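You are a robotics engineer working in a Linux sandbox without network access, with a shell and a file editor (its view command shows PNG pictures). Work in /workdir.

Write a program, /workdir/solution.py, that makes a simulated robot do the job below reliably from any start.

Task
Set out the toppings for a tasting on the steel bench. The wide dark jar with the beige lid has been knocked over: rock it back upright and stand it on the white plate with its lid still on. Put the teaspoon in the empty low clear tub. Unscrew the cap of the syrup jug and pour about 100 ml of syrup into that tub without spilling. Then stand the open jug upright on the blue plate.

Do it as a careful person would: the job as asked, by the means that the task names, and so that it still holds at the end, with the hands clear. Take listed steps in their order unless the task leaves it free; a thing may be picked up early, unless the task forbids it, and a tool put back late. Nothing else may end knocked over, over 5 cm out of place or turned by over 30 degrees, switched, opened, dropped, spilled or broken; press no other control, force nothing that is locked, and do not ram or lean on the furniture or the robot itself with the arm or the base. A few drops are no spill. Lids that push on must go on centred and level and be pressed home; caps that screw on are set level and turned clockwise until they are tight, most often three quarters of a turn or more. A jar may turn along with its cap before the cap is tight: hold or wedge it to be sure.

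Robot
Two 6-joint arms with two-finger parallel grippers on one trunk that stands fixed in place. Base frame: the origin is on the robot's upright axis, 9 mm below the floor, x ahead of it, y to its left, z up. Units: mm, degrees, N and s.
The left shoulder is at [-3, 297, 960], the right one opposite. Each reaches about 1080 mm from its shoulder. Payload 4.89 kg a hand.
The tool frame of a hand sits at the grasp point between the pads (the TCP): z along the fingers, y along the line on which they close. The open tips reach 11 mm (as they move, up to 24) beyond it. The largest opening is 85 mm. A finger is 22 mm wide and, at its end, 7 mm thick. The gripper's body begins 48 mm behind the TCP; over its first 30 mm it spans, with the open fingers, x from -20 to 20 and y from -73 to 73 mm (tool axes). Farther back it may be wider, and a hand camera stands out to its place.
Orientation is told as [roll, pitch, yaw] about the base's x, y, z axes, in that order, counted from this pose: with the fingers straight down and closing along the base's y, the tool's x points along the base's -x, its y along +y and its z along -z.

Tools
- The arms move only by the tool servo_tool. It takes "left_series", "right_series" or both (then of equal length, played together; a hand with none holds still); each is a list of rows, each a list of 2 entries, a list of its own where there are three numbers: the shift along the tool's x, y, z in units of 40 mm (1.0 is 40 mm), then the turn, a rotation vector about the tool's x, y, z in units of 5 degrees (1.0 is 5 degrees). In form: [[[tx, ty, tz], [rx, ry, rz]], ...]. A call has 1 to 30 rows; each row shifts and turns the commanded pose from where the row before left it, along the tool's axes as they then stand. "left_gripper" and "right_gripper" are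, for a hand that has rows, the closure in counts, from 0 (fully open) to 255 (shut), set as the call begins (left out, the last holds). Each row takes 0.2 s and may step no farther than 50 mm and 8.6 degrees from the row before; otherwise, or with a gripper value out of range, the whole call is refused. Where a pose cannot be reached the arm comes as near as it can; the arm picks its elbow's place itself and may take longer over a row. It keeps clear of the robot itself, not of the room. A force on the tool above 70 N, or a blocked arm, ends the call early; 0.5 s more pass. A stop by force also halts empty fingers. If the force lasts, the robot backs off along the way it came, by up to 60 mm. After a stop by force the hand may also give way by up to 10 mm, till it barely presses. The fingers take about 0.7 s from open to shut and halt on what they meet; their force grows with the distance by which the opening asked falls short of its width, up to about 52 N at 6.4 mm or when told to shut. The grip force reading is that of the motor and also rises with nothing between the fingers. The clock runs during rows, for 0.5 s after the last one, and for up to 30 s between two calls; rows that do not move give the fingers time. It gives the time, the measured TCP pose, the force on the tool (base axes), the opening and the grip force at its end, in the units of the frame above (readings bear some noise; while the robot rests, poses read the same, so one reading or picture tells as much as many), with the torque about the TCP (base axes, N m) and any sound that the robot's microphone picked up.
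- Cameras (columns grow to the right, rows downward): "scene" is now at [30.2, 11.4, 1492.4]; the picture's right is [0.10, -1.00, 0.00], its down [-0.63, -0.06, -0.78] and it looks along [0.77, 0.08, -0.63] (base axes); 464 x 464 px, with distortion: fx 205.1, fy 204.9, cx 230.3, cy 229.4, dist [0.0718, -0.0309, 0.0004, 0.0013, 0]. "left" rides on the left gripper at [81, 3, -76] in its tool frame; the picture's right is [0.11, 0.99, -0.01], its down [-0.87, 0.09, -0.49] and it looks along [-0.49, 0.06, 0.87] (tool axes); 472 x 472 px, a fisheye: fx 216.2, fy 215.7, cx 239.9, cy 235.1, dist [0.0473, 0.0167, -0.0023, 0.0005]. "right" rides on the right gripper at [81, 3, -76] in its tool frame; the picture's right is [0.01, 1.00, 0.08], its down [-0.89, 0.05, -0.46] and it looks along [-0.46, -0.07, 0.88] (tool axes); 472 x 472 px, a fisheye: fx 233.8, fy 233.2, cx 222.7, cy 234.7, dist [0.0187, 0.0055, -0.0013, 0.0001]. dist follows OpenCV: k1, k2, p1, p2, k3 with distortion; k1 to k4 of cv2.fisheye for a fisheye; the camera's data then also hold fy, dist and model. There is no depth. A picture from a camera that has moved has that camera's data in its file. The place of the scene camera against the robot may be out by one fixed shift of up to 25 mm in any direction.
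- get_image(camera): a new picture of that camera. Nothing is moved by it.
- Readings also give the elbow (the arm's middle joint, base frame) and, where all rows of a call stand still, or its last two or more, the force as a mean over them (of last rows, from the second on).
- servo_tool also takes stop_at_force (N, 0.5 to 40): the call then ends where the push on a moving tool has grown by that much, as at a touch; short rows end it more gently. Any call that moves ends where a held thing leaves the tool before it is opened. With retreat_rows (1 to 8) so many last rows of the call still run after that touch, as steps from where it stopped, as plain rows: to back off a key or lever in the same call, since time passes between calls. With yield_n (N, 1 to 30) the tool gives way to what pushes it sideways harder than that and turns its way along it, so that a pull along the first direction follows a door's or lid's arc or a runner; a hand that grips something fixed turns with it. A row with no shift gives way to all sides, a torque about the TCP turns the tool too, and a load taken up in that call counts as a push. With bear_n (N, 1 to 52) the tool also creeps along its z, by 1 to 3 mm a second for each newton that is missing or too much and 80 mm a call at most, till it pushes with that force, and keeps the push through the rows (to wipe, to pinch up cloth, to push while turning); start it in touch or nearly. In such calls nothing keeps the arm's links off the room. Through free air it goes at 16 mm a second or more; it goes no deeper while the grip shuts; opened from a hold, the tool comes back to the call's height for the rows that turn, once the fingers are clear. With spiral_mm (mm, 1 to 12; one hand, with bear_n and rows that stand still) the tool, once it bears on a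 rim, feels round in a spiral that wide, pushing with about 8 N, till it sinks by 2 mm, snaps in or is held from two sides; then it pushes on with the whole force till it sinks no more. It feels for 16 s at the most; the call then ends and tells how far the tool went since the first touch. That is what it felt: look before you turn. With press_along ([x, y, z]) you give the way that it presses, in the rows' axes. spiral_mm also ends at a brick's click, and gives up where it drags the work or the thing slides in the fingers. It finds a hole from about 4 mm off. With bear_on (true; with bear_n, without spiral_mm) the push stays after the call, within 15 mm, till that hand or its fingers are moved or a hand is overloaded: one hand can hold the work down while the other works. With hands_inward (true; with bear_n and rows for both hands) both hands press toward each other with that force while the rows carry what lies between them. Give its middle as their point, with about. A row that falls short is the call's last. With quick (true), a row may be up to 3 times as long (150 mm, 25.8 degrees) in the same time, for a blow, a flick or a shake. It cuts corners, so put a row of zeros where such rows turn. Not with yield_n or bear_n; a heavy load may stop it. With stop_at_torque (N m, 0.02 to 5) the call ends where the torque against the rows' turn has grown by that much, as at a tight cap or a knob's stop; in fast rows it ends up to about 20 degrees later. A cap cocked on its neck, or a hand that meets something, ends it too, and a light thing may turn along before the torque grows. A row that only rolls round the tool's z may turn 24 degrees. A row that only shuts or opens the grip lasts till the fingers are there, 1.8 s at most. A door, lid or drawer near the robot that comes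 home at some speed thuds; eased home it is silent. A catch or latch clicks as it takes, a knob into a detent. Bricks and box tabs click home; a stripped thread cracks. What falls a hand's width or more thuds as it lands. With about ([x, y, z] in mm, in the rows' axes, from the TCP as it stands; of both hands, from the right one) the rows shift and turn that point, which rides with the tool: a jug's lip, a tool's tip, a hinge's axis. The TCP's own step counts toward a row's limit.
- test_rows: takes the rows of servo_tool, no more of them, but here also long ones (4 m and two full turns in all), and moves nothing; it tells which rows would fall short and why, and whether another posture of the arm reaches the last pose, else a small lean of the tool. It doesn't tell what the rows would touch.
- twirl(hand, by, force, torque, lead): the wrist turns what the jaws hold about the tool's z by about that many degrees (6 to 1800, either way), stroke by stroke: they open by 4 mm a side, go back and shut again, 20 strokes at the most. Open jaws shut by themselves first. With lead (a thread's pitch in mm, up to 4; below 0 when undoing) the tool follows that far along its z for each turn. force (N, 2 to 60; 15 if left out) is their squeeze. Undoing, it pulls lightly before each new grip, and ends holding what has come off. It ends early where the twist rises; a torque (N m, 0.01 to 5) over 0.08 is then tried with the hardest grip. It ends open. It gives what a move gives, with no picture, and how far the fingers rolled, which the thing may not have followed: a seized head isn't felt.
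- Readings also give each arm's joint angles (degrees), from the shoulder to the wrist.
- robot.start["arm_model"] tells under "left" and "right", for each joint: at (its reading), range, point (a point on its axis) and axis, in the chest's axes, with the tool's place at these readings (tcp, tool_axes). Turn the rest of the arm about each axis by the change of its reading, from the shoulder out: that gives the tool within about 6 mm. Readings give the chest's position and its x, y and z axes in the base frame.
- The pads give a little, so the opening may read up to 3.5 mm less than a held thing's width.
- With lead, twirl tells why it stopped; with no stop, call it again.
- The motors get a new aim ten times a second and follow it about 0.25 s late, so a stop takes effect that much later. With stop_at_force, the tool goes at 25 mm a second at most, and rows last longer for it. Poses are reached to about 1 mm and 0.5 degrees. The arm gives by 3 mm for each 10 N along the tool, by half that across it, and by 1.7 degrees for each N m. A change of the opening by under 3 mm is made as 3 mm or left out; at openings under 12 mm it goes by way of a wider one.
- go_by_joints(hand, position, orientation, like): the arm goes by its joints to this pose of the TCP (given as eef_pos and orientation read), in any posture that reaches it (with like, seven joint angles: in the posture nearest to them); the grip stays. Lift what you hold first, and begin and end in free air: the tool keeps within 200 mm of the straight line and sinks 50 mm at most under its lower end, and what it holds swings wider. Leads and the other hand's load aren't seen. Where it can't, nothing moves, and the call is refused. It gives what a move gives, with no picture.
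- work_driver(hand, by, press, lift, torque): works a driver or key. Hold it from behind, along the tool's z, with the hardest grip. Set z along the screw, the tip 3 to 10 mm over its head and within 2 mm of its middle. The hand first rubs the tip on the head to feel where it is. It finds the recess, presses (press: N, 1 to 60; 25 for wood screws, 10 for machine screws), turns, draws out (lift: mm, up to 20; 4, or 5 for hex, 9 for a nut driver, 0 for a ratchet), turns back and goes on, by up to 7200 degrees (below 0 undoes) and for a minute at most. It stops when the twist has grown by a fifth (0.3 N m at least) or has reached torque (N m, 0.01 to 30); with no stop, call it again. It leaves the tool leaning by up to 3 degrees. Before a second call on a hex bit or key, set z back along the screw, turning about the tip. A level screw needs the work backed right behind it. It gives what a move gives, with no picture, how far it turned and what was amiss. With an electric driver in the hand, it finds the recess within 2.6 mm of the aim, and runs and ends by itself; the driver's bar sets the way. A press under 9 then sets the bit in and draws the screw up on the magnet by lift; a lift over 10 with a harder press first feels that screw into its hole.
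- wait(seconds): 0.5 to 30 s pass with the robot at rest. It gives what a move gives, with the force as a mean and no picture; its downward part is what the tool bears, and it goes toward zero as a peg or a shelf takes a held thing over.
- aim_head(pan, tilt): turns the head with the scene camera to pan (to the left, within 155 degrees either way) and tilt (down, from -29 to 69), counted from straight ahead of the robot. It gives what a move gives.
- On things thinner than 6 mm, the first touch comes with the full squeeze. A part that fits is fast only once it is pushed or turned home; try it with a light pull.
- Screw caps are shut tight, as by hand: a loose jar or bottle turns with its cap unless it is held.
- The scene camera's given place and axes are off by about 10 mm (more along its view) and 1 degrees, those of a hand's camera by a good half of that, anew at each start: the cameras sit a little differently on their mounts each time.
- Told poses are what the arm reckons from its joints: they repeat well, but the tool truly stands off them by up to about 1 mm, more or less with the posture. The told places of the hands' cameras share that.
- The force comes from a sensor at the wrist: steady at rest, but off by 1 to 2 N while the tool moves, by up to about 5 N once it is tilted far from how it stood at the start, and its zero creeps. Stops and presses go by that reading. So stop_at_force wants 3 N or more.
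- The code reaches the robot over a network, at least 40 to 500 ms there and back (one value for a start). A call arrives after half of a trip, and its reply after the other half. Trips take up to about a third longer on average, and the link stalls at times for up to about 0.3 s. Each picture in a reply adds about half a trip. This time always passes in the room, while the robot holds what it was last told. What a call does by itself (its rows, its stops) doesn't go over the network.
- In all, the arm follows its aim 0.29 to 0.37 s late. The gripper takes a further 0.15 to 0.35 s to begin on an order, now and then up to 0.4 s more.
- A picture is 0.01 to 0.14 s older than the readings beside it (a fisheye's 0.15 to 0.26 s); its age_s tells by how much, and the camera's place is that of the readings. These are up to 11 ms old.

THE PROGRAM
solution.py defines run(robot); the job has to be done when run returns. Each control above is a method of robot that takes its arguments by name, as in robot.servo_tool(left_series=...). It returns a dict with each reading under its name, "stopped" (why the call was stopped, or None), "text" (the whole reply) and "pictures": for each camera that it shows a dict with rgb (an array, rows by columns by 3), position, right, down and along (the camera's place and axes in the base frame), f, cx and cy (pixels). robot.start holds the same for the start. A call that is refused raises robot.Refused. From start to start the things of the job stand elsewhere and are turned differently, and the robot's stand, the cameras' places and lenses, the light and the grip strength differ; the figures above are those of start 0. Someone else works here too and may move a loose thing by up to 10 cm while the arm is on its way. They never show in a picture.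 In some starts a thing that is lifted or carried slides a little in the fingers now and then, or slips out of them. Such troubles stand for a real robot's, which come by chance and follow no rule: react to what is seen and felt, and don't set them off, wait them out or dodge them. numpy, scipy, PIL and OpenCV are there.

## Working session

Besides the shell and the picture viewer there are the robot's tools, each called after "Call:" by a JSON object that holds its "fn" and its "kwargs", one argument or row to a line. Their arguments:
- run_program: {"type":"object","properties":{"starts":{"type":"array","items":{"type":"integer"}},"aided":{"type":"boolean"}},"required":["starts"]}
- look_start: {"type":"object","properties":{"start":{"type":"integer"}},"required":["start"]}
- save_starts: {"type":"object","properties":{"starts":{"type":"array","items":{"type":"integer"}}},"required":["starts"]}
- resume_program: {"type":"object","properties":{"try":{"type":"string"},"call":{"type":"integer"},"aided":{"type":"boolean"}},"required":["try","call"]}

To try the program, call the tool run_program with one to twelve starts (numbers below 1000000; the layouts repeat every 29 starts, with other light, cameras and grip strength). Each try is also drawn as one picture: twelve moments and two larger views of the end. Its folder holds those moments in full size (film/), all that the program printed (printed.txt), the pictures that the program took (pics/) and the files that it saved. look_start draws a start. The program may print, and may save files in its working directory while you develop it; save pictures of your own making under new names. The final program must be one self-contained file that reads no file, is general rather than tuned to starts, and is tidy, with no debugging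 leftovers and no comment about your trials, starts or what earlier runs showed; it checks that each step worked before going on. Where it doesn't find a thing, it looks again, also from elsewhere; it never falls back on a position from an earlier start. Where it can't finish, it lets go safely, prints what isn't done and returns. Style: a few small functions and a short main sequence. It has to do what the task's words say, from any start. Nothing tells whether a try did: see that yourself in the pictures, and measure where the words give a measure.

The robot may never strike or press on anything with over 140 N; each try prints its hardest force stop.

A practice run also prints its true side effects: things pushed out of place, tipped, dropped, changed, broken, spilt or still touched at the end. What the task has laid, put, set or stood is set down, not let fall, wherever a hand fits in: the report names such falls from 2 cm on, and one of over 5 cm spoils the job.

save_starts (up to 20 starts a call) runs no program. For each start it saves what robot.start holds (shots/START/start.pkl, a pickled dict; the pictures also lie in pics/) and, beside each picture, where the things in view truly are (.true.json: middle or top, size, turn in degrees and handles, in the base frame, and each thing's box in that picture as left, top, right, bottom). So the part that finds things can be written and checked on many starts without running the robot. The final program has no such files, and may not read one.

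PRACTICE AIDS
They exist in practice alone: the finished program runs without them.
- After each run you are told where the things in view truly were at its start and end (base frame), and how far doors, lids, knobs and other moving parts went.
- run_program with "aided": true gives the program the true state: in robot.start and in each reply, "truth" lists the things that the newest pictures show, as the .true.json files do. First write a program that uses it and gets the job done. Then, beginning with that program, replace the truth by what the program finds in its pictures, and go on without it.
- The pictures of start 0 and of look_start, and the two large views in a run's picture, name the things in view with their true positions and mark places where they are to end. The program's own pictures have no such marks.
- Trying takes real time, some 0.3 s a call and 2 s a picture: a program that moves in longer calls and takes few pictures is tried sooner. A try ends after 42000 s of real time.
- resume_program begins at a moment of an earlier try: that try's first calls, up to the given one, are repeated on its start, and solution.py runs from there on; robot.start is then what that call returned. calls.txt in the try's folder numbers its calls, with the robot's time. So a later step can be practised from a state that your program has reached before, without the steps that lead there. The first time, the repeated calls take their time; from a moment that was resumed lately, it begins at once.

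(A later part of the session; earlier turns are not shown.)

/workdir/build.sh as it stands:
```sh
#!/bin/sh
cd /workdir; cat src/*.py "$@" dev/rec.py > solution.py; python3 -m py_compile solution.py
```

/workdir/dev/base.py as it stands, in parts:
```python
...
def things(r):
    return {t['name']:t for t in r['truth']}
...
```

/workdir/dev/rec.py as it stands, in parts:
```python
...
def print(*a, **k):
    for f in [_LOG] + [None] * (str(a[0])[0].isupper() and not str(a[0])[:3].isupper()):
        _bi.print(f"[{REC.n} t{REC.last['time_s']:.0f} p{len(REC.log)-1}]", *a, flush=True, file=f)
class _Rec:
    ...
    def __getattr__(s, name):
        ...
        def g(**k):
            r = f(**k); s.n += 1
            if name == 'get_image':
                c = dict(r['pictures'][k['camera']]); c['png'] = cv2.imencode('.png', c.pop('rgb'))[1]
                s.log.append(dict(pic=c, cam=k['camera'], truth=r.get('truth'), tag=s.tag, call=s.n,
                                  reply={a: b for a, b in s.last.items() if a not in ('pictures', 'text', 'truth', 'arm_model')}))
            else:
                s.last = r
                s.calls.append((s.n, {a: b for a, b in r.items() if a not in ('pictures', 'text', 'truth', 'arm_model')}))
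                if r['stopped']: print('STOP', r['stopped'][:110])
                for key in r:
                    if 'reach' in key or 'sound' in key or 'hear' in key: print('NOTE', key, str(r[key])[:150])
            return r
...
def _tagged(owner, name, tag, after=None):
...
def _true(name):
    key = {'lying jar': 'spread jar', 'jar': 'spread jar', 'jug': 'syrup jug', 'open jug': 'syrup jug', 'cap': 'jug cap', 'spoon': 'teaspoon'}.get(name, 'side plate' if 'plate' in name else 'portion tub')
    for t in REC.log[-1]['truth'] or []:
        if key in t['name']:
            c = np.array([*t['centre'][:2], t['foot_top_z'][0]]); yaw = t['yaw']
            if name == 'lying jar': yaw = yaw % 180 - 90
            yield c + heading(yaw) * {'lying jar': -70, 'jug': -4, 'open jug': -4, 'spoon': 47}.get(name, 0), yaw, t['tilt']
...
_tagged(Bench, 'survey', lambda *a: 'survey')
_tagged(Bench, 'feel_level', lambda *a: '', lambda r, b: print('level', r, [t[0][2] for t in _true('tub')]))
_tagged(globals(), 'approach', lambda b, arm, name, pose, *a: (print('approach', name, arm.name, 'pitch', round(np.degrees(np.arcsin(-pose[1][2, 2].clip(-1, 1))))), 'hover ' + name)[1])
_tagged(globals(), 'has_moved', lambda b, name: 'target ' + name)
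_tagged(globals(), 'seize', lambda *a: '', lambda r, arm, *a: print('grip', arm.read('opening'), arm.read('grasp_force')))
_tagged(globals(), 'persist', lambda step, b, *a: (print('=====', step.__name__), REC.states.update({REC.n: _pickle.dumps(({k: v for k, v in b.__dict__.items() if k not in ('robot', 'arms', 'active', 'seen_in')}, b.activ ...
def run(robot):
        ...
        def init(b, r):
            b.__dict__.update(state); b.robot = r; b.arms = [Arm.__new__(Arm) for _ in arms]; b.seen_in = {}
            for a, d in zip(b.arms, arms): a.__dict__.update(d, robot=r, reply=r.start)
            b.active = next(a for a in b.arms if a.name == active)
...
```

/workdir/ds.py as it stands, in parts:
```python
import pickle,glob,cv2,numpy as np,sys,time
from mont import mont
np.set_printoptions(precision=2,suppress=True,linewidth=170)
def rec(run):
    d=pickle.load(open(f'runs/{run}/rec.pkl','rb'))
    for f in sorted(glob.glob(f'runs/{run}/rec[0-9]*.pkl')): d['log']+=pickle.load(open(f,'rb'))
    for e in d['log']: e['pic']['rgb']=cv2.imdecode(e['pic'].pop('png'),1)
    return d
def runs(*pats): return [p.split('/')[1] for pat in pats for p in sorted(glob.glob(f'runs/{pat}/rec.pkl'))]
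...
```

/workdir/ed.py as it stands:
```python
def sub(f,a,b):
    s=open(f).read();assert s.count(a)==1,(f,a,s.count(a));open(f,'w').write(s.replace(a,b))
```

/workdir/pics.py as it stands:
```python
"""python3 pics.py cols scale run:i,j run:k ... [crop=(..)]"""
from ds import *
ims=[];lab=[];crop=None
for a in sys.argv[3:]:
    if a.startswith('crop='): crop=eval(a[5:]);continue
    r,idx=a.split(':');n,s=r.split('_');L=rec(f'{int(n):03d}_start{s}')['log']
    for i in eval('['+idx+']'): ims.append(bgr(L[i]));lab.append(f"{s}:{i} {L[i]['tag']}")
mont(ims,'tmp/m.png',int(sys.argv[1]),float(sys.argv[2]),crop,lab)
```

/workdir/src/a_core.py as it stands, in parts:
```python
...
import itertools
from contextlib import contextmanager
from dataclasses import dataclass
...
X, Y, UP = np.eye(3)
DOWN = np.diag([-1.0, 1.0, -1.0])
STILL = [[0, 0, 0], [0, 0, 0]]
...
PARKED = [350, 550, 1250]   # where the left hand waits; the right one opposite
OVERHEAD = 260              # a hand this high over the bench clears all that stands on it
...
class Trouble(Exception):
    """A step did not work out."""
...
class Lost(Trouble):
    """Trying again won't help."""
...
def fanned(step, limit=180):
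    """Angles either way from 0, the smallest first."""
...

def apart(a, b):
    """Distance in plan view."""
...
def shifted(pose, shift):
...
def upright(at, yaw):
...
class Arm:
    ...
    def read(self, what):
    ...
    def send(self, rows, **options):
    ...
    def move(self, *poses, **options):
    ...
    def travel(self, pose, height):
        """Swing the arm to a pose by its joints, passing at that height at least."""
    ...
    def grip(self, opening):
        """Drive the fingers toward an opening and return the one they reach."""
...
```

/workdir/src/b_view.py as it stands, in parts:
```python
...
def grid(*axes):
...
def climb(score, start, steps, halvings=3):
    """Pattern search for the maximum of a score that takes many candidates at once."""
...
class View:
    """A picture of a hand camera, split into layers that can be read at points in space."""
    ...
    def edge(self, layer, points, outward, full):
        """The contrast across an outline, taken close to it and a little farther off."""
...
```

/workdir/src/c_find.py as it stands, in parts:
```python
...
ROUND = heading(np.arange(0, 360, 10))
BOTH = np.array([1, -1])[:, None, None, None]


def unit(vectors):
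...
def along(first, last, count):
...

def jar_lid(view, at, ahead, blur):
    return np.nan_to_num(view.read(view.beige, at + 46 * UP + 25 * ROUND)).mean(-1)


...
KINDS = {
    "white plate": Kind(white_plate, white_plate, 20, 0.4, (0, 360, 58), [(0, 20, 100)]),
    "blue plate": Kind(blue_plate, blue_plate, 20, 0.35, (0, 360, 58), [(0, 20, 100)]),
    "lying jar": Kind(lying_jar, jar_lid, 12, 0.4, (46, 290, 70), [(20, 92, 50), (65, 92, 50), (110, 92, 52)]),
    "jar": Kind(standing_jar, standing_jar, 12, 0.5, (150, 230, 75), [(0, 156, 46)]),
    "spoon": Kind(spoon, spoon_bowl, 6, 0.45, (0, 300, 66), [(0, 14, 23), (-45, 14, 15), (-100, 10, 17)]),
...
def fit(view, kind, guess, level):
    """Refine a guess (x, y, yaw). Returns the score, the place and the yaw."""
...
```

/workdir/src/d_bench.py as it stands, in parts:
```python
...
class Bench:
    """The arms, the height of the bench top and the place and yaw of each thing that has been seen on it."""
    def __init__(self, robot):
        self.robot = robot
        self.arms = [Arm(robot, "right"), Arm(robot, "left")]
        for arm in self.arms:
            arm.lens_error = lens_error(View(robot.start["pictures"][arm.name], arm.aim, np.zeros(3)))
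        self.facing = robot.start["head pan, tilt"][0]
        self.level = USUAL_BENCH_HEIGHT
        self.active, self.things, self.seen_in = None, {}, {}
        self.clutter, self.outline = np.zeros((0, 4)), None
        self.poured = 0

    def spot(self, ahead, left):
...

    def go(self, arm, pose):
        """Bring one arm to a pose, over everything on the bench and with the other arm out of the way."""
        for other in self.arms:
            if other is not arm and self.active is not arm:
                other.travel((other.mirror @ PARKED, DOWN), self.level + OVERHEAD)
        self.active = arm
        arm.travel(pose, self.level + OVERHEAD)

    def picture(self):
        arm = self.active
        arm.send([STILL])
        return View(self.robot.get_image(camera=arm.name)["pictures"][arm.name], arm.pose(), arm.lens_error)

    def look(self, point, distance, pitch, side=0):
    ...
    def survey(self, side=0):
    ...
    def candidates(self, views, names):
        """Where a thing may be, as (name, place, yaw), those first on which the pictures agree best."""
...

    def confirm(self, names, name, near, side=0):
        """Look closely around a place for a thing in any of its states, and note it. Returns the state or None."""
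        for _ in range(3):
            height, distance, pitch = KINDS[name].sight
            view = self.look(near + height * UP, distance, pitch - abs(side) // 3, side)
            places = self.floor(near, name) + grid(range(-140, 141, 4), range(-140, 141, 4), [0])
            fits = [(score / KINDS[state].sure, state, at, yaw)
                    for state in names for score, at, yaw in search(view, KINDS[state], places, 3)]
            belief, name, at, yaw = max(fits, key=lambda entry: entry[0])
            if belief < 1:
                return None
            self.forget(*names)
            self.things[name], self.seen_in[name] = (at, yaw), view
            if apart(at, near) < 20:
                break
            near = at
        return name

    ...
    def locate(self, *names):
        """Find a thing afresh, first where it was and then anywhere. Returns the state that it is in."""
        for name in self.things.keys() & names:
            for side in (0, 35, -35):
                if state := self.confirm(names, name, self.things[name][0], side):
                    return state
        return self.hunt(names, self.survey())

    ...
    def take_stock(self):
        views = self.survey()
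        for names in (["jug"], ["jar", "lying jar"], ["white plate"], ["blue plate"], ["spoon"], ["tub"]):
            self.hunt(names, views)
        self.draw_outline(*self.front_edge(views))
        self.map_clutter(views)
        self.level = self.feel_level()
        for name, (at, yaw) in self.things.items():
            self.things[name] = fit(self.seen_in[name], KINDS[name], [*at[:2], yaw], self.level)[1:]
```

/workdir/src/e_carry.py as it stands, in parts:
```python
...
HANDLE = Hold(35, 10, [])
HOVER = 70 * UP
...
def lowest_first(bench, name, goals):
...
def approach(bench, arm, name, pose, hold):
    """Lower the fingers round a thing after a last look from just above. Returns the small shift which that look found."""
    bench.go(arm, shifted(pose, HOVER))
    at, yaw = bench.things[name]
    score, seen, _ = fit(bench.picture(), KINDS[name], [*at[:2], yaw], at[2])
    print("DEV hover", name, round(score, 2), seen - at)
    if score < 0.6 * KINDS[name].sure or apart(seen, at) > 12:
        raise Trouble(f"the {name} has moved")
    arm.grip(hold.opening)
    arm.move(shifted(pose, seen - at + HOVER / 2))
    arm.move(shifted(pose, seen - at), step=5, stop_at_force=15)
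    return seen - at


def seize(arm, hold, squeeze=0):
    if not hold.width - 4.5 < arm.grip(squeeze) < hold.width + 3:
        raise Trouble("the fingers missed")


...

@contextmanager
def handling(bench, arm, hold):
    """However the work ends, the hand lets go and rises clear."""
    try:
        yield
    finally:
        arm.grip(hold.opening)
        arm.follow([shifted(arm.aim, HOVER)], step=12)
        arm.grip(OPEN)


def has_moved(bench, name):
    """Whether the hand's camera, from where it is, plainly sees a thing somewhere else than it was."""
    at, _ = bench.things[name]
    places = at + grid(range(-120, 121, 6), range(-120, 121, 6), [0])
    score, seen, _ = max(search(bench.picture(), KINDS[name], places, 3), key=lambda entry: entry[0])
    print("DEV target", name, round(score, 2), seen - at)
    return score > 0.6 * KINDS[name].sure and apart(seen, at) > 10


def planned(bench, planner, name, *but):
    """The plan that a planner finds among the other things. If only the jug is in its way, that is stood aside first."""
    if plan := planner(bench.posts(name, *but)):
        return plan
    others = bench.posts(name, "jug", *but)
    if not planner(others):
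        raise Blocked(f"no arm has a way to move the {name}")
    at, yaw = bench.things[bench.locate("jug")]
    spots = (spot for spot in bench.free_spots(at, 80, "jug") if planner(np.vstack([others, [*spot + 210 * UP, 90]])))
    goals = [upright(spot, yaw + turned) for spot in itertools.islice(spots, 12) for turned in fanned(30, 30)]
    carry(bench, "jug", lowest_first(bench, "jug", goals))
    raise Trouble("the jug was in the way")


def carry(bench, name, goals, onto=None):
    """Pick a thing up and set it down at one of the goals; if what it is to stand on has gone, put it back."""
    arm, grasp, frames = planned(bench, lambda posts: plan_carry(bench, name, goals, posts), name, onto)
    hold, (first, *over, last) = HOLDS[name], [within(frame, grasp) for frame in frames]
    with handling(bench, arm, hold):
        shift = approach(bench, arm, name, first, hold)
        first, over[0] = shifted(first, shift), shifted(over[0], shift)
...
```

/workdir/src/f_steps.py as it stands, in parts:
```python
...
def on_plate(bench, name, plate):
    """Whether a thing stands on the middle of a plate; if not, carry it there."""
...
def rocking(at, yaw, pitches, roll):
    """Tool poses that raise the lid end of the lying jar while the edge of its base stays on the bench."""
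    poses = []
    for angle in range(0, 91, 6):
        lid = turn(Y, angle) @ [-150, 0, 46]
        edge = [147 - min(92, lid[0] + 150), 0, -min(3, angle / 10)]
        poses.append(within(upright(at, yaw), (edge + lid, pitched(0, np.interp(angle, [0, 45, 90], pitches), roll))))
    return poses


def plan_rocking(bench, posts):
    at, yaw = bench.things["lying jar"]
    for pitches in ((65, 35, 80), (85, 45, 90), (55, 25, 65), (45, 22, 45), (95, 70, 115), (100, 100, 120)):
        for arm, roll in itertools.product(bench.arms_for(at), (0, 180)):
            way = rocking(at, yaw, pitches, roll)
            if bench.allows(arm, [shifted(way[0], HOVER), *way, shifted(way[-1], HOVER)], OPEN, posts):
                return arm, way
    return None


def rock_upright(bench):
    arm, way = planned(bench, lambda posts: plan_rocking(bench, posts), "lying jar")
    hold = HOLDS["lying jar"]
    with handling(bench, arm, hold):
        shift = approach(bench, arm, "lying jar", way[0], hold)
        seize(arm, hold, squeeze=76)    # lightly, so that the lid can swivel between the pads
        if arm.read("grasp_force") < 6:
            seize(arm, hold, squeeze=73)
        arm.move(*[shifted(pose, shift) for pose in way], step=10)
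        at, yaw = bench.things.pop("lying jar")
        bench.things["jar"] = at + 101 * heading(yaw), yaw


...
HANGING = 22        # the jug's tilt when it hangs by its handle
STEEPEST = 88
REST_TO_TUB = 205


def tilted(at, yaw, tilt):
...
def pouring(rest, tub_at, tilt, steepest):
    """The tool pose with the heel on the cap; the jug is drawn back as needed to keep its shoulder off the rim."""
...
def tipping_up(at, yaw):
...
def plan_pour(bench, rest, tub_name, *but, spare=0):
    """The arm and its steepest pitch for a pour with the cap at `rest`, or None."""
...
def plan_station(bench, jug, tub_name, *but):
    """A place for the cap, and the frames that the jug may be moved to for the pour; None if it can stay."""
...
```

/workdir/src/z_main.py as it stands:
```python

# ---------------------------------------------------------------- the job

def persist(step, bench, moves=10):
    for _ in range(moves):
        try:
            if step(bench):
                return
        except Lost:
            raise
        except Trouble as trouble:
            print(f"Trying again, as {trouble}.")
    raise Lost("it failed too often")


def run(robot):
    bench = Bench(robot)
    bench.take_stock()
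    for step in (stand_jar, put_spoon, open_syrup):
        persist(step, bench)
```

View /workdir/tmp/m.png

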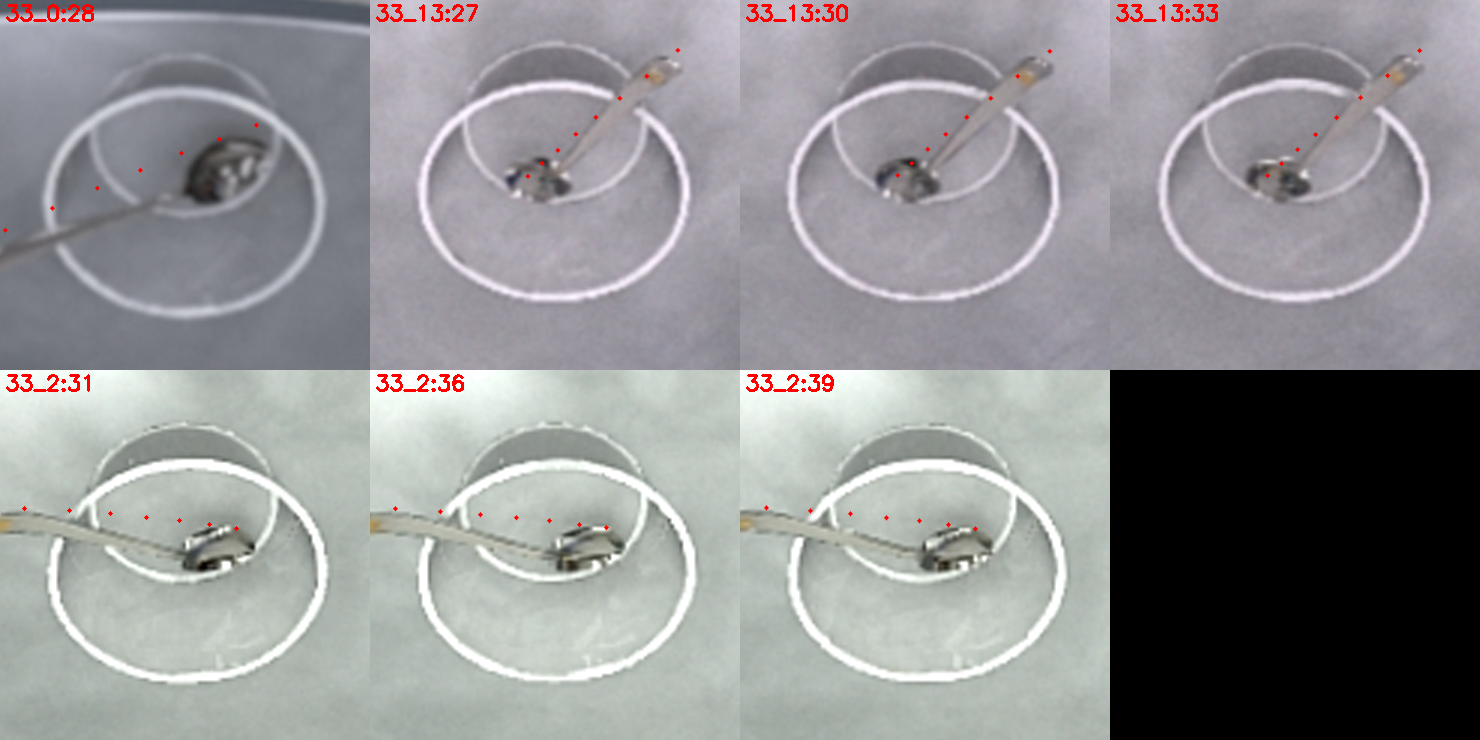

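```bash
cd /workdir && python3 - <<'E'
from ed import sub
B='src/d_bench.py'
sub(B,'''            self.things[name], self.seen_in[name] = (at, yaw), view
''','''            self.things[name] = at, yaw
''')
sub(B,'''        self.active, self.things, self.seen_in = None, {}, {}
        self.clutter, self.outline = np.zeros((0, 4)), None
        self.poured = 0
''','''        self.things, self.clutter, self.outline = {}, np.zeros((0, 4)), None
        self.active, self.view, self.sides = None, None, deque([0, 35, -35])
''')
sub(B,'''        return View(self.robot.get_image(camera=arm.name)["pictures"][arm.name], arm.pose(), arm.lens_error)
''','''        self.view = View(self.robot.get_image(camera=arm.name)["pictures"][arm.name], arm.pose(), arm.lens_error)
        return self.view
''')
sub(B,'for side in (0, 35, -35):','for side in self.sides:')
sub(B,'''        for name, (at, yaw) in self.things.items():
            self.things[name] = fit(self.seen_in[name], KINDS[name], [*at[:2], yaw], self.level)[1:]
''','''        self.things = {name: (at * [1, 1, 0] + self.level * UP, yaw) for name, (at, yaw) in self.things.items()}
''')
sub(B,'''        views = self.survey()
        for names''','''        views = self.survey()
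        self.level = np.median([self.triangulate(views, name)[2] for name in ("blue plate", "white plate", "jug")])
        for names''')
sub(B,'''    def confirm(self''','''    def triangulate(self, views, name):
        _, at, _ = self.candidates(views, [name])[0]
        return climb(lambda places: sum(KINDS[name].cue(view, places[:, None], X, 3) for view in views), at, [4] * 3)[0]

    def confirm(self''')
sub(B,'''        for other in self.arms:
            if other is not arm and self.active is not arm:
                other.travel((other.mirror @ PARKED, DOWN), self.level + OVERHEAD)
''','''        for other in self.arms:
            if other is not arm and self.active is not arm:
                self.park(other)
''')
sub(B,'''    def go(self''','''    def park(self, arm):
        arm.travel((arm.mirror @ PARKED, DOWN), self.level + OVERHEAD)

    def go(self''')
sub('src/a_core.py','from contextlib','from collections import deque\nfrom contextlib')
sub('src/c_find.py','''def jar_lid(''','''def syrup_in(view, at):
    """The millilitres in the tub, from the depth at which a filling of its shape fits the amber outline."""
    light = np.exp(view.grey - (view.red + 2 * view.yellow) / 3)
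    near = ROUND @ (view.eye - at) - TUB_FLOOR_RADIUS > TUB_FLARE * (view.eye - at)[2]

    def score(guesses):
        heights = np.where(near, 0, guesses[:, 2:])[..., None]
        outline = at + guesses[:, None] * [1, 1, 0] + heights * UP + (TUB_FLOOR_RADIUS + TUB_FLARE * heights) * ROUND
        return view.edge(light, outline, ROUND, -300)

    covered = (view.read(view.yellow, at + 34 * ROUND) > 0.3).mean()
    guesses = grid(range(-8, 9, 2), range(-8, 9, 2), range(0, 50, 3))
    depth = climb(score, guesses[score(guesses).argmax()], [1, 1, 2])[0][2] - 1
    return np.pi * depth * (TUB_FLOOR_RADIUS + TUB_FLARE * (1 + depth / 2)) ** 2 / 1000 if covered > 0.7 else 0


def jar_lid(''')
sub('src/c_find.py','''[:, None, None, None]
''','''[:, None, None, None]
TUB_FLOOR_RADIUS, TUB_FLARE = 39.7, 1 / 6
''')
C='src/e_carry.py'
sub(C,'''def seize(arm, hold, squeeze=0):
    if not hold.width - 4.5 < arm.grip(squeeze) < hold.width + 3:
        raise Trouble("the fingers missed")
''','''def seize(arm, hold, opening=0):
    if not hold.width - 4.5 < arm.grip(opening) < hold.width + 3:
        raise Trouble("the fingers missed")


def pinch(arm, hold):
    """Grip no harder than need be, so that the thing can swivel between the pads."""
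    for short in np.arange(1, 9, 1.3):
        seize(arm, hold, hold.width - short)
        if arm.read("grasp_force") > 12:
            return
        arm.grip(hold.opening)
    raise Trouble("the fingers find no hold")
''')
sub(C,'''    print("DEV hover", name, round(score, 2), seen - at)
    if score < 0.6 * KINDS[name].sure or apart(seen, at) > 12:
        raise Trouble(f"the {name} has moved")
    arm.grip(hold.opening)
    arm.move(shifted(pose, seen - at + HOVER / 2))
    arm.move(shifted(pose, seen - at), step=5, stop_at_force=15)
    return seen - at
''','''    print("DEV hover", name, round(score, 2), seen - at)
    across = unit(pose[1][:, 1] * [1, 1, 0])
    shift = across * ((seen - at) @ across)
    shift += (seen - at - shift) * pose[1][2, 2] ** 4    # the flatter the view, the less it tells of distance
    if score < 0.6 * KINDS[name].sure or np.linalg.norm(shift) > 10:
        raise Trouble(f"the {name} has moved")
    arm.grip(hold.opening)
    arm.move(shifted(pose, shift + HOVER / 2))
    arm.move(shifted(pose, shift), step=5, stop_at_force=15)
    return shift
''')
F='src/f_steps.py'
sub(F,'''    poses = []
    for angle in range(0, 91, 6):''','''    poses, stages = [], [0, 90 - pitches[2] + pitches[1], 90]    # in the second stage the hand turns with the jar
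    for angle in range(0, 91, 5):''')
sub(F,'np.interp(angle, [0, 45, 90], pitches)','np.interp(angle, stages, pitches)')
sub(F,'((65, 35, 80), (85, 45, 90), (55, 25, 65), (45, 22, 45), (95, 70, 115), (100, 100, 120))','((60, 25, 90), (60, 25, 75), (85, 40, 90), (50, 20, 60), (45, 20, 45), (95, 70, 115), (100, 100, 120))')
sub(F,'''        seize(arm, hold, squeeze=76)    # lightly, so that the lid can swivel between the pads
        if arm.read("grasp_force") < 6:
            seize(arm, hold, squeeze=73)
''','''        pinch(arm, hold)
''')
sub(F,'''REST_TO_TUB = 205
''','''REST_TO_TUB = 205
PORTION = 100       # ml
''')
open(F,'a').write('''

@contextmanager
def retracing(arm):
    """Gives a function that moves the arm; however the work ends, the arm goes back the way it came."""
    passed = [arm.aim]

    def advance(*poses):
        for pose in poses:
            arm.move(pose, step=10, swing=3)
            passed.append(pose)

    try:
        yield advance
    finally:
        if arm.read("opening") > HANDLE.width - 4.5:
            arm.move(*passed[::-1], step=10, swing=3)


def meter(bench, advance, tilting):
    """Tip the jug bit by bit for as long as the syrup runs slowly, till the tub holds the portion."""
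    arm, tub_at = bench.active, bench.things["tub with spoon"][0]
    tilt, readings = 64, []
    while len(readings) < 90:
        view = bench.picture()
        readings.append((arm.reply["time_s"], syrup_in(view, tub_at)))
        (then, before), (now, amount) = readings[-3:][0], readings[-1]
        flow = (amount - before) / max(now - then, 1)
        running = (view.read(view.yellow, tub_at + along(0, 35, 8)[:, None] * ROUND) > 0.3).mean() > 0.1
        print("DEV pour", round(tilt, 1), round(amount), round(flow, 1), running, arm.read("force"), arm.read("wrist_torque"), arm.read("opening"))
        if amount + np.clip(flow, 0, 6) > PORTION:
            return
        if flow < 2.5 and tilt < STEEPEST:
            tilt += 0.4 if running else 1
            advance(tilting(tilt))
        else:
            arm.send([STILL])


def pour(bench, arm, steepest):
    tipping = tipping_up(*bench.things["open jug"])

    def tilting(tilt):
        return pouring(bench.things["cap"][0], bench.things["tub with spoon"][0], tilt, steepest)

    with handling(bench, arm, HANDLE):
        shift = approach(bench, arm, "open jug", tipping[0], HANDLE)
        seize(arm, HANDLE)
        with retracing(arm) as advance:
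            advance(*[shifted(pose, shift) for pose in tipping], shifted(tipping[-1], shift + 30 * UP))
            advance(shifted(tilting(HANGING), 14 * UP), *map(tilting, range(HANGING, 65, 6)))
            if has_moved(bench, "tub with spoon"):
                raise Trouble("the tub has moved")
            meter(bench, advance, tilting)


def pour_syrup(bench):
    bench.locate("tub with spoon")
    amount = syrup_in(bench.view, bench.things["tub with spoon"][0])
    print("DEV amount", amount)
    if amount > 0.85 * PORTION:
        return True
    bench.locate("cap")
    bench.locate("open jug")
    rest, stands = plan_station(bench, "open jug", "tub with spoon")
    if stands:
        carry(bench, "open jug", lowest_first(bench, "open jug", stands))
    elif apart(rest, bench.things["cap"][0]) > 0:
        carry(bench, "cap", [upright(rest, turned) for turned in fanned(30)])
    else:
        pour(bench, *plan_pour(bench, rest, "tub with spoon", "open jug"))
    return False


def stand_jug(bench):
    bench.locate("blue plate")
    bench.locate("open jug")
    return on_plate(bench, "open jug", "blue plate")
''')
open('src/z_main.py','w').write('''

# ---------------------------------------------------------------- the job

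STEPS = {
    "standing the jar on the white plate": stand_jar,
    "putting the spoon in the tub": put_spoon,
    "unscrewing the cap": open_syrup,
    "pouring the syrup": pour_syrup,
    "standing the jug on the blue plate": stand_jug,
}


def persist(step, bench, moves=12):
    for _ in range(moves):
        try:
            if step(bench):
                return
        except Lost:
            raise
        except Trouble as trouble:
            print(f"Looking again, as {trouble}.")
            bench.sides.rotate()
    raise Lost("it failed too often")


def run(robot):
    bench, undone = Bench(robot), list(STEPS)
    try:
        bench.take_stock()
        while undone:
            persist(STEPS[undone[0]], bench)
            undone.pop(0)
        print("The tasting is set out.")
    except (Trouble, robot.Refused) as trouble:
        print(f"Stopping, as {trouble}. Not done: {'; '.join(undone)}.")
    if bench.active:
        bench.park(bench.active)
''')
sub('dev/rec.py',"('robot', 'arms', 'active', 'seen_in')","('robot', 'arms', 'active', 'view')")
sub('dev/rec.py',"b.seen_in = {}","b.view = None")
sub('dev/rec.py',"_tagged(globals(), 'has_moved'","_tagged(globals(), 'meter', lambda *a: 'pour')\n_tagged(globals(), 'has_moved'")
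sub('dev/rec.py',"print('level', r, [t[0][2] for t in _true('tub')])","print('level', b.level, r, [float(t[0][2]) for t in _true('tub')])")
sub('dev/rec.py',"""            else:
                s.last = r""","""                if s.tag == 'pour': print('   true', [(t['name'][-7:], t['tilt'], t['centre']) for t in r.get('truth') or [] if 'jug' in t['name']])
            else:
                s.last = r""")
E
./build.sh && echo ok
```

```text
ok
```

Call:
{"fn": "run_program", "kwargs": {
  "starts": [0,9,13,21],
  "aided": true
}}

```text
start 0: the program ran to its end; ended at 1481 s after 896 calls; force stops 0; side effects: none; picture: runs/034_start0/film.png
truly, at the start (base frame, mm): hazelnut spread jar middle [774.0, 168.0, 904.0], turned 95.0 degrees; side plate middle [765.0, 332.0, 869.0], turned -107.0 degrees; maple syrup jug middle [760.0, -9.0, 961.0], turned -146.0 degrees; portion tub middle [716.0, -272.0, 889.0], turned 53.0 degrees; side plate middle [1022.0, 15.0, 869.0], turned -164.0 degrees; teaspoon middle [948.0, -385.0, 866.0], turned 100.0 degrees
truly, at the end (base frame, mm): hazelnut spread jar middle [771.0, 345.0, 942.0], turned 9.0 degrees; side plate middle [765.0, 332.0, 869.0], turned -107.0 degrees; maple syrup jug middle [821.0, -179.0, 961.0], turned 111.0 degrees; portion tub middle [715.0, -273.0, 889.0], turned 51.0 degrees; side plate middle [1022.0, 15.0, 869.0], turned -164.0 degrees; teaspoon middle [731.0, -287.0, 903.0], turned 140.0 degrees
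truly, parts that move: sample drawer slides from 0 (shut) to 360 (open) mm: 0 at the start, 0 to 0 on the way, 0 at the end; shop scale tare button slides from 0 (shut) to 2 (open) mm: -0 at the start, -0 to -0 on the way, -0 at the end; sealer time dial turns from 0 (shut) to 180 (open) degrees: 0 at the start, 0 to 0 on the way, 0 at the end; sealer arm turns from 0 (shut) to 20 (open) degrees: -0 at the start, -0 to -0 on the way, -0 at the end; ticket drawer slides from 0 (shut) to 360 (open) mm: 0 at the start, 0 to 0 on the way, 0 at the end
[108 t199 p22] Looking again, as the fingers missed.
[129 t238 p26] Looking again, as the fingers missed.
[145 t268 p29] Looking again, as the fingers missed.
[162 t300 p32] Looking again, as the right arm stopped in row 5 (right hand): the held thing left the tool; the commanded pose is now the measured one.
[895 t1476 p172] Stopping, as it failed too often. Not done: pouring the syrup; standing the jug on the blue plate.

start 9: the program ran to its end; ended at 482 s after 244 calls; force stops 0; side effects: none; picture: runs/034_start9/film.png
truly, at the start (base frame, mm): hazelnut spread jar middle [796.0, 101.0, 887.0], turned 82.0 degrees; side plate middle [796.0, 406.0, 851.0], turned -158.0 degrees; maple syrup jug middle [663.0, -80.0, 944.0], turned -59.0 degrees; portion tub middle [655.0, -258.0, 871.0], turned 39.0 degrees; side plate middle [965.0, -184.0, 851.0], turned -120.0 degrees; teaspoon middle [752.0, -466.0, 848.0], turned 164.0 degrees; jug cap middle [661.0, -77.0, 1040.0], turned 26.0 degrees
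truly, at the end (base frame, mm): hazelnut spread jar middle [798.0, 405.0, 925.0], turned 32.0 degrees; side plate middle [796.0, 406.0, 851.0], turned -158.0 degrees; maple syrup jug middle [732.0, 63.0, 944.0], turned 66.0 degrees; portion tub middle [716.0, -274.0, 871.0], turned 39.0 degrees; side plate middle [965.0, -184.0, 851.0], turned -120.0 degrees; teaspoon middle [735.0, -279.0, 887.0], turned 164.0 degrees
truly, parts that move: sample drawer slides from 0 (shut) to 360 (open) mm: 0 at the start, 0 to 0 on the way, 0 at the end; ticket drawer slides from 0 (shut) to 360 (open) mm: 0 at the start, 0 to 0 on the way, 0 at the end; shop scale tare button slides from 0 (shut) to 2 (open) mm: -0 at the start, -0 to -0 on the way, -0 at the end; sealer time dial turns from 0 (shut) to 180 (open) degrees: 0 at the start, 0 to 0 on the way, 0 at the end; sealer arm turns from 0 (shut) to 20 (open) degrees: -0 at the start, -0 to -0 on the way, -0 at the end
[148 t264 p30] Looking again, as no arm has a way to set the cap down.
[154 t276 p32] Looking again, as no arm has a way to set the cap down.
[161 t292 p34] Looking again, as no arm has a way to set the cap down.
[167 t305 p36] Looking again, as no arm has a way to set the cap down.
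[173 t317 p38] Looking again, as no arm has a way to set the cap down.
[180 t333 p40] Looking again, as no arm has a way to set the cap down.
[186 t346 p42] Looking again, as no arm has a way to set the cap down.
[214 t409 p47] Looking again, as no arm has a way to set the cap down.
[221 t424 p49] Looking again, as no arm has a way to set the cap down.
[243 t477 p52] Stopping, as it failed too often. Not done: unscrewing the cap; pouring the syrup; standing the jug on the blue plate.

start 13: the program ran to its end; ended at 314 s after 140 calls; force stops 0; side effects: none; picture: runs/034_start13/film.png
truly, at the start (base frame, mm): hazelnut spread jar middle [846.0, -165.0, 900.0], turned 43.0 degrees; side plate middle [949.0, 112.0, 865.0], turned 26.0 degrees; maple syrup jug middle [678.0, -343.0, 957.0], turned 106.0 degrees; portion tub middle [493.0, -482.0, 885.0], turned 159.0 degrees; side plate middle [843.0, -485.0, 865.0], turned 154.0 degrees; teaspoon middle [797.0, -686.0, 862.0], turned -42.0 degrees; jug cap middle [679.0, -347.0, 1053.0], turned 106.0 degrees
truly, at the end (base frame, mm): hazelnut spread jar middle [885.0, -217.0, 932.0], turned -34.0 degrees; side plate middle [949.0, 112.0, 865.0], turned 26.0 degrees; maple syrup jug middle [678.0, -343.0, 957.0], turned 106.0 degrees; portion tub middle [493.0, -482.0, 885.0], turned 159.0 degrees; side plate middle [843.0, -485.0, 865.0], turned 154.0 degrees; teaspoon middle [797.0, -686.0, 862.0], turned -42.0 degrees; jug cap middle [679.0, -347.0, 1053.0], turned 106.0 degrees
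truly, parts that move: sealer arm turns from 0 (shut) to 20 (open) degrees: -0 at the start, -0 to -0 on the way, -0 at the end; sealer time dial turns from 0 (shut) to 180 (open) degrees: 0 at the start, 0 to 0 on the way, 0 at the end; sample drawer slides from 0 (shut) to 360 (open) mm: 0 at the start, 0 to 0 on the way, 0 at the end
[69 t127 p16] Looking again, as no arm has a way to move the jar.
[76 t146 p18] Looking again, as no arm has a way to move the jar.
[84 t168 p20] Looking again, as no arm has a way to move the jar.
[90 t180 p22] Looking again, as no arm has a way to move the jar.
[97 t199 p24] Looking again, as no arm has a way to move the jar.
[105 t221 p26] Looking again, as no arm has a way to move the jar.
[111 t233 p28] Looking again, as no arm has a way to move the jar.
[118 t252 p30] Looking again, as no arm has a way to move the jar.
[126 t274 p32] Looking again, as no arm has a way to move the jar.
[132 t286 p34] Looking again, as no arm has a way to move the jar.
[139 t305 p36] Looking again, as no arm has a way to move the jar.
[139 t305 p36] Stopping, as it failed too often. Not done: standing the jar on the white plate; putting the spoon in the tub; unscrewing the cap; pouring the syrup; standing the jug on the blue plate.

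start 21: the program ran to its end; ended at 3208 s after 2547 calls; force stops 0; side effects: none; picture: runs/034_start21/film.png
truly, at the start (base frame, mm): hazelnut spread jar middle [758.0, 125.0, 890.0], turned -80.0 degrees; side plate middle [791.0, 351.0, 854.0], turned -163.0 degrees; maple syrup jug middle [715.0, -246.0, 947.0], turned -148.0 degrees; portion tub middle [777.0, -395.0, 874.0], turned -111.0 degrees; side plate middle [848.0, 1.0, 854.0], turned -80.0 degrees; teaspoon middle [1061.0, -160.0, 851.0], turned 169.0 degrees; jug cap middle [718.0, -244.0, 1042.0], turned -148.0 degrees
truly, at the end (base frame, mm): hazelnut spread jar middle [795.0, 347.0, 928.0], turned -93.0 degrees; side plate middle [791.0, 351.0, 854.0], turned -163.0 degrees; maple syrup jug middle [847.0, -255.0, 947.0], turned 139.0 degrees; portion tub middle [784.0, -408.0, 874.0], turned -114.0 degrees; side plate middle [851.0, -9.0, 854.0], turned -77.0 degrees; teaspoon middle [804.0, -398.0, 890.0], turned -175.0 degrees
truly, parts that move: sealer time dial turns from 0 (shut) to 180 (open) degrees: 0 at the start, 0 to 0 on the way, 0 at the end; sample drawer slides from 0 (shut) to 360 (open) mm: 0 at the start, 0 to 0 on the way, 0 at the end; shop scale tare button slides from 0 (shut) to 2 (open) mm: -0 at the start, -0 to -0 on the way, -0 at the end; sealer arm turns from 0 (shut) to 20 (open) degrees: -0 at the start, -0 to -0 on the way, -0 at the end; ticket drawer slides from 0 (shut) to 360 (open) mm: 0 at the start, 0 to 0 on the way, 0 at the end
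[120 t264 p23] Looking again, as the jug was in the way.
[2546 t3202 p728] Stopping, as it failed too often. Not done: pouring the syrup; standing the jug on the blue plate.
```

```bash
cd /workdir; grep -v " true \|see white\|see blue" runs/034_start0/log.txt | cut -c1-135 | sed -n 7,100p
```

```text
[42 t94 p10] ===== stand_jar
[49 t107 p12] see lying jar [706.7 162.6 857.9] 7 err [2.4 0.7 5.9] 2 tilt 90
[49 t107 p12] approach lying jar left pitch 60
[52 t111 p13] DEV hover lying jar 0.34 [-0.6  0.6  0. ]
[56 t116 p13] grip 81.3 2.7
[58 t119 p13] grip 81.3 17.3
[69 t138 p15] see jar [811.8 176.7 857.9] 0 err [ 1.8 -0.3 -1.1]  tilt 0
[69 t138 p15] approach jar left pitch 90
[72 t141 p16] DEV hover jar 0.59 [-0.6  0.   0. ]
[76 t147 p16] grip 80.2 50.0
[80 t153 p17] DEV target white plate 0.21 [-103. -145.    0.]
[91 t167 p19] see jar [773.4 344.3 863.9] 0 err [ 2.4 -0.7 -1.1]  tilt 0
[91 t167 p19] ===== put_spoon
[95 t176 p20] see tub [ 720.7 -272.3  857.9] 0 err [ 4.7 -0.3 -1.1]  tilt 0
[98 t180 p21] see spoon [ 943.  -337.9  857.9] 98 err [ 3.2  0.8 -1.1] -2 tilt 0
[98 t180 p21] approach spoon right pitch 79
[101 t188 p22] DEV hover spoon 0.83 [-4.2  1.9  0. ]
[108 t199 p22] Looking again, as the fingers missed.
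[112 t208 p23] see tub [ 720.7 -276.3  857.9] 0 err [ 4.7 -4.3 -1.1]  tilt 0
[118 t216 p25] see spoon [1035.3 -312.1  857.9] 105 err [ 4.  -4.1  3.9] -2 tilt 18
[118 t216 p25] approach spoon right pitch 66
[122 t226 p26] DEV hover spoon 0.76 [-5.3  9.4  0. ]
[129 t238 p26] Looking again, as the fingers missed.
[132 t244 p27] see tub [ 721.2 -268.3  857.9] 0 err [ 5.2  3.7 -1.1]  tilt 0
[135 t249 p28] see spoon [1038.  -305.4  857.9] 114 err [3.9 2.  3.9] -2 tilt 18
[135 t249 p28] approach spoon right pitch 57
[138 t256 p29] DEV hover spoon 0.68 [-4.4 -0.8  0. ]
[145 t268 p29] Looking again, as the fingers missed.
[148 t274 p30] see tub [ 720.5 -273.   857.9] 0 err [ 4.5 -1.  -1.1]  tilt 0
[151 t280 p31] see spoon [1029.8 -304.9  857.9] 123 err [-2.   4.8  2.9] 2 tilt 13
[151 t280 p31] approach spoon right pitch 49
[154 t287 p32] DEV hover spoon 0.64 [-0.8 -2.5  0. ]
[158 t294 p32] grip 2.7 45.5
[159 t295 p32] STOP stopped in row 5 (right hand): the held thing left the tool; the commanded pose is now the measured one
[162 t300 p32] Looking again, as the right arm stopped in row 5 (right hand): the held thing left the tool; the commanded pose is now t
[166 t310 p33] see tub [ 720.5 -276.3  857.9] 0 err [ 4.5 -4.3 -1.1]  tilt 0
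[172 t318 p35] see spoon [ 989.3 -338.7  857.9] 141 err [ 1.8 -2.6  1.9] 2 tilt 176
[172 t318 p35] approach spoon right pitch 65
[176 t330 p36] DEV hover spoon 0.9 [0.8 2.2 0. ]
[180 t336 p36] grip 7.1 52.1
[191 t362 p37] see tub [ 720.5 -276.3  857.9] 0 err [ 4.5 -4.3 -1.1]  tilt 0
[194 t366 p38] NOT SEEN ('spoon',) ('spoon', array([ 770.9, -363.2,  857.9]), -35)
[197 t370 p39] see spoon [ 772.1 -364.3  857.9] 141 err [ 2.6 -1.9  1.9] 0 tilt 176
[197 t370 p39] approach spoon right pitch 90
[201 t380 p40] DEV hover spoon 0.85 [ 1.9 -0.8  0. ]
[205 t386 p40] grip 7.1 51.5
[209 t393 p41] DEV target tub 0.27 [-6.   7.1  0. ]
[214 t403 p41] ===== open_syrup
[218 t412 p42] see tub with spoon [ 719.2 -278.   857.9] 141 err [ 4.2 -5.  -1.1]  tilt 0
[221 t416 p43] see jug [763.5  -9.1 857.9] 202 err [ 0.2 -2.3 -1.1] -12 tilt 0
[221 t416 p43] approach jug right pitch 65
[225 t426 p44] DEV hover jug 0.5 [-1.9  5.6  0. ]
[229 t433 p44] grip 40.5 50.6
[239 t451 p45] see tub with spoon [ 719.2 -278.   857.9] 141 err [ 4.2 -5.  -1.1]  tilt 0
[242 t455 p46] see jug [ 821.6 -183.3  857.9] 140 err [ 1.1 -2.2 -1.1] 13 tilt 0
[242 t455 p46] approach jug right pitch 90
[245 t459 p47] DEV hover jug 0.69 [0.1 1.6 0. ]
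[249 t466 p47] grip 40.5 51.2
[250 t469 p47] DEV loosen 10 0.06 [ 2.4  4.9 20.5] 50.9
[256 t480 p47] grip 40.8 50.9
[262 t498 p47] grip 40.8 51.5
[266 t508 p47] DEV lift 1 0.53 40.8
[276 t529 p48] see tub with spoon [ 719.8 -278.   857.9] 141 err [ 4.8 -5.  -1.1]  tilt 0
[279 t533 p49] NOT SEEN ('jug', 'open jug') ('open jug', array([ 821.6, -183.3,  857.9]), -35)
[282 t537 p50] see open jug [ 820.1 -185.   857.9] 143 err [-2.1 -2.6 -1.1] 0 tilt 0
[282 t537 p50] ===== pour_syrup
[285 t542 p51] see tub with spoon [ 719.3 -278.   857.9] 142 err [ 4.3 -5.  -1.1]  tilt 0
[285 t542 p51] DEV amount 0
[288 t546 p52] see cap [723.2 -77.5 857.9] 0 err [ 4.2 -3.5 -1.1]  tilt 0
[291 t549 p53] NOT SEEN ('open jug',) ('open jug', array([ 820.1, -185. ,  857.9]), -35)
[294 t553 p54] see open jug [ 820.1 -185.1  857.9] 143 err [-2.1 -2.7 -1.1] 0 tilt 0
[294 t553 p54] approach open jug right pitch 45
[298 t565 p55] DEV hover open jug 0.38 [1.8 2.5 0. ]
[302 t571 p55] grip 9.9 51.5
[319 t595 p56] DEV target tub with spoon 0.63 [-4.5  7.9  0. ]
[321 t596 p57] DEV pour 64 0 0.0 False [0.5 2.2 2.8] [0.7 0.  0. ] 9.9
[324 t598 p58] DEV pour 65 0 0.0 False [0.  1.6 3.3] [ 0.7 -0.   0. ] 9.9
[327 t600 p59] DEV pour 66 0 0.0 False [0.5 1.  4.4] [0.8 0.  0. ] 9.9
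[330 t602 p60] DEV pour 67 0 0.0 False [0.3 0.8 5.4] [0.8 0.1 0.1] 9.9
[333 t603 p61] DEV pour 68 0 0.0 False [0.2 1.8 4.3] [0.8 0.  0. ] 9.9
[336 t605 p62] DEV pour 69 0 0.0 False [-0.2  1.   5.9] [0.8 0.1 0. ] 9.9
[339 t607 p63] DEV pour 70 0 0.0 False [-0.1  0.3  6.3] [ 0.9 -0.   0. ] 9.9
[342 t609 p64] DEV pour 71 0 0.0 False [ 0.8 -0.7  8. ] [0.9 0.1 0.1] 10.5
[345 t611 p65] DEV pour 72 0 0.0 False [ 0.1 -1.5  9.8] [0.9 0.  0. ] 10.5
[348 t613 p66] DEV pour 73 0 0.0 False [ 0.4 -2.7 10.1] [1.  0.1 0. ] 10.5
[351 t615 p67] DEV pour 74 0 0.0 False [ 0.1 -2.5 10.5] [1. 0. 0.] 10.5
[354 t617 p68] DEV pour 75 0 0.0 False [ 0.  -4.4 12.3] [ 1.1 -0.   0. ] 10.5
[357 t619 p69] DEV pour 76 0 0.0 False [ 0.7 -4.1 12.4] [1.1 0.  0. ] 10.5
[360 t621 p70] DEV pour 77 0 0.0 False [ 0.  -4.7 13.1] [ 1.1 -0.   0. ] 10.5
[363 t623 p71] DEV pour 78 0 0.0 False [ 0.3 -4.8 12.4] [1.2 0.1 0. ] 10.5
[366 t624 p72] DEV pour 79 0 0.0 False [ 0.6 -4.6 12.2] [1.2 0.1 0.1] 10.5
[369 t626 p73] DEV pour 80 0 0.0 False [ 0.  -5.2 11.6] [1.1 0.  0. ] 10.5
[372 t628 p74] DEV pour 81 0 0.0 False [ 0.3 -5.4 11.3] [1.1 0.  0. ] 10.5
[375 t630 p75] DEV pour 82 0 0.0 False [ 0.  -4.6 10.1] [1.1 0.  0. ] 10.5
```

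```bash
cd /workdir && ls -l --time-style=full-iso solution.py runs/03[34]*/film.png | awk '{print $7,$9}' | cut -c1-8,19-; grep " true \|DEV pour" runs/034_start0/log.txt | cut -c1-135 | awk 'NR%12==1||NR%12==2' | head -16; grep -v " true \|DEV pour" runs/034_start0/log.txt | cut -c1-135 | sed -n 82,100p; python3 pics.py 4 0.8 34_0:22,25,55,56,70,80,140,147
```

```text
00:00:00 runs/033_start0/film.png
00:00:00 runs/033_start13/film.png
00:00:00 runs/033_start2/film.png
00:00:00 runs/033_start9/film.png
00:00:00 runs/034_start0/film.png
00:00:00 runs/034_start13/film.png
00:00:00 runs/034_start21/film.png
00:00:00 runs/034_start9/film.png
09:57:54 solution.py
[321 t596 p57]    true [('rup jug', 61, [722.0, -143.0, 971.0]), ('jug cap', 0, [719.0, -74.0, 869.0])]
[321 t596 p57] DEV pour 64 0 0.0 False [0.5 2.2 2.8] [0.7 0.  0. ] 9.9
[339 t607 p63]    true [('rup jug', 67, [722.0, -153.0, 965.0]), ('jug cap', 0, [719.0, -74.0, 869.0])]
[339 t607 p63] DEV pour 70 0 0.0 False [-0.1  0.3  6.3] [ 0.9 -0.   0. ] 9.9
[357 t619 p69]    true [('rup jug', 72, [722.0, -155.0, 959.0]), ('jug cap', 0, [720.0, -74.0, 869.0])]
[357 t619 p69] DEV pour 76 0 0.0 False [ 0.7 -4.1 12.4] [1.1 0.  0. ] 10.5
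[375 t630 p75]    true [('rup jug', 79, [722.0, -155.0, 950.0]), ('jug cap', 0, [720.0, -74.0, 869.0])]
[375 t630 p75] DEV pour 82 0 0.0 False [ 0.  -4.6 10.1] [1.1 0.  0. ] 10.5
[393 t642 p81]    true [('rup jug', 84, [722.0, -153.0, 942.0]), ('jug cap', 0, [720.0, -74.0, 869.0])]
[393 t642 p81] DEV pour 86.2 0 0.0 True [ 0.4 -0.2  3.1] [0.8 0.1 0. ] 10.5
[411 t653 p87]    true [('rup jug', 86, [722.0, -154.0, 939.0]), ('jug cap', 0, [719.0, -73.0, 869.0])]
[411 t653 p87] DEV pour 88.2 0 0.0 True [0.6 0.2 4.1] [0.9 0.1 0.1] 10.5
[429 t664 p93]    true [('rup jug', 86, [722.0, -153.0, 939.0]), ('jug cap', 0, [719.0, -73.0, 869.0])]
[429 t664 p93] DEV pour 88.2 163 44.0 True [1.  0.8 3. ] [0.8 0.1 0.1] 10.5
[775 t1265 p153]    true [('rup jug', 58, [722.0, -150.0, 974.0]), ('jug cap', 5, [718.0, -76.0, 870.0])]
[775 t1265 p153] DEV pour 64 161 0.0 True [0.6 1.7 4.9] [ 0.7 -0.  -0. ] 9.9
[294 t553 p54] see open jug [ 820.1 -185.1  857.9] 143 err [-2.1 -2.7 -1.1] 0 tilt 0
[294 t553 p54] approach open jug right pitch 45
[298 t565 p55] DEV hover open jug 0.38 [1.8 2.5 0. ]
[302 t571 p55] grip 9.9 51.5
[319 t595 p56] DEV target tub with spoon 0.63 [-4.5  7.9  0. ]
[439 t700 p94] see tub with spoon [ 720.1 -278.   857.9] 139 err [ 5.1 -5.  -1.1]  tilt 0
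[439 t700 p94] DEV amount 0
[445 t706 p96] see cap [707.8 -58.1 857.9] 0 err [ 3.8 -4.1 -1.1]  tilt 0
[448 t710 p97] NOT SEEN ('open jug',) ('open jug', array([ 820.1, -185.1,  857.9]), -35)
[451 t714 p98] NOT SEEN ('open jug',) ('open jug', array([ 820.1, -185.1,  857.9]), 0)
[455 t722 p99] NOT SEEN ('open jug',) ('open jug', array([ 820.1, -185.1,  857.9]), 35)
[475 t760 p105] see open jug [ 733.8 -121.5  857.9] 131 err [ 0.1 -2.5 -1.1] 0 tilt 0
[475 t760 p105] approach open jug right pitch 90
[479 t769 p106] DEV hover open jug 0.5 [-1.4  4.4  0. ]
[483 t777 p106] grip 32.3 51.6
[493 t796 p107] see tub with spoon [ 719.1 -278.5  857.9] 141 err [ 4.1 -5.5 -1.1]  tilt 0
[493 t796 p107] DEV amount 0
[496 t799 p108] see cap [707.8 -57.6 857.9] 0 err [ 3.8 -3.6 -1.1]  tilt 0
[499 t803 p109] NOT SEEN ('open jug',) ('open jug', array([ 821.6, -180.7,  857.9]), -35)
```

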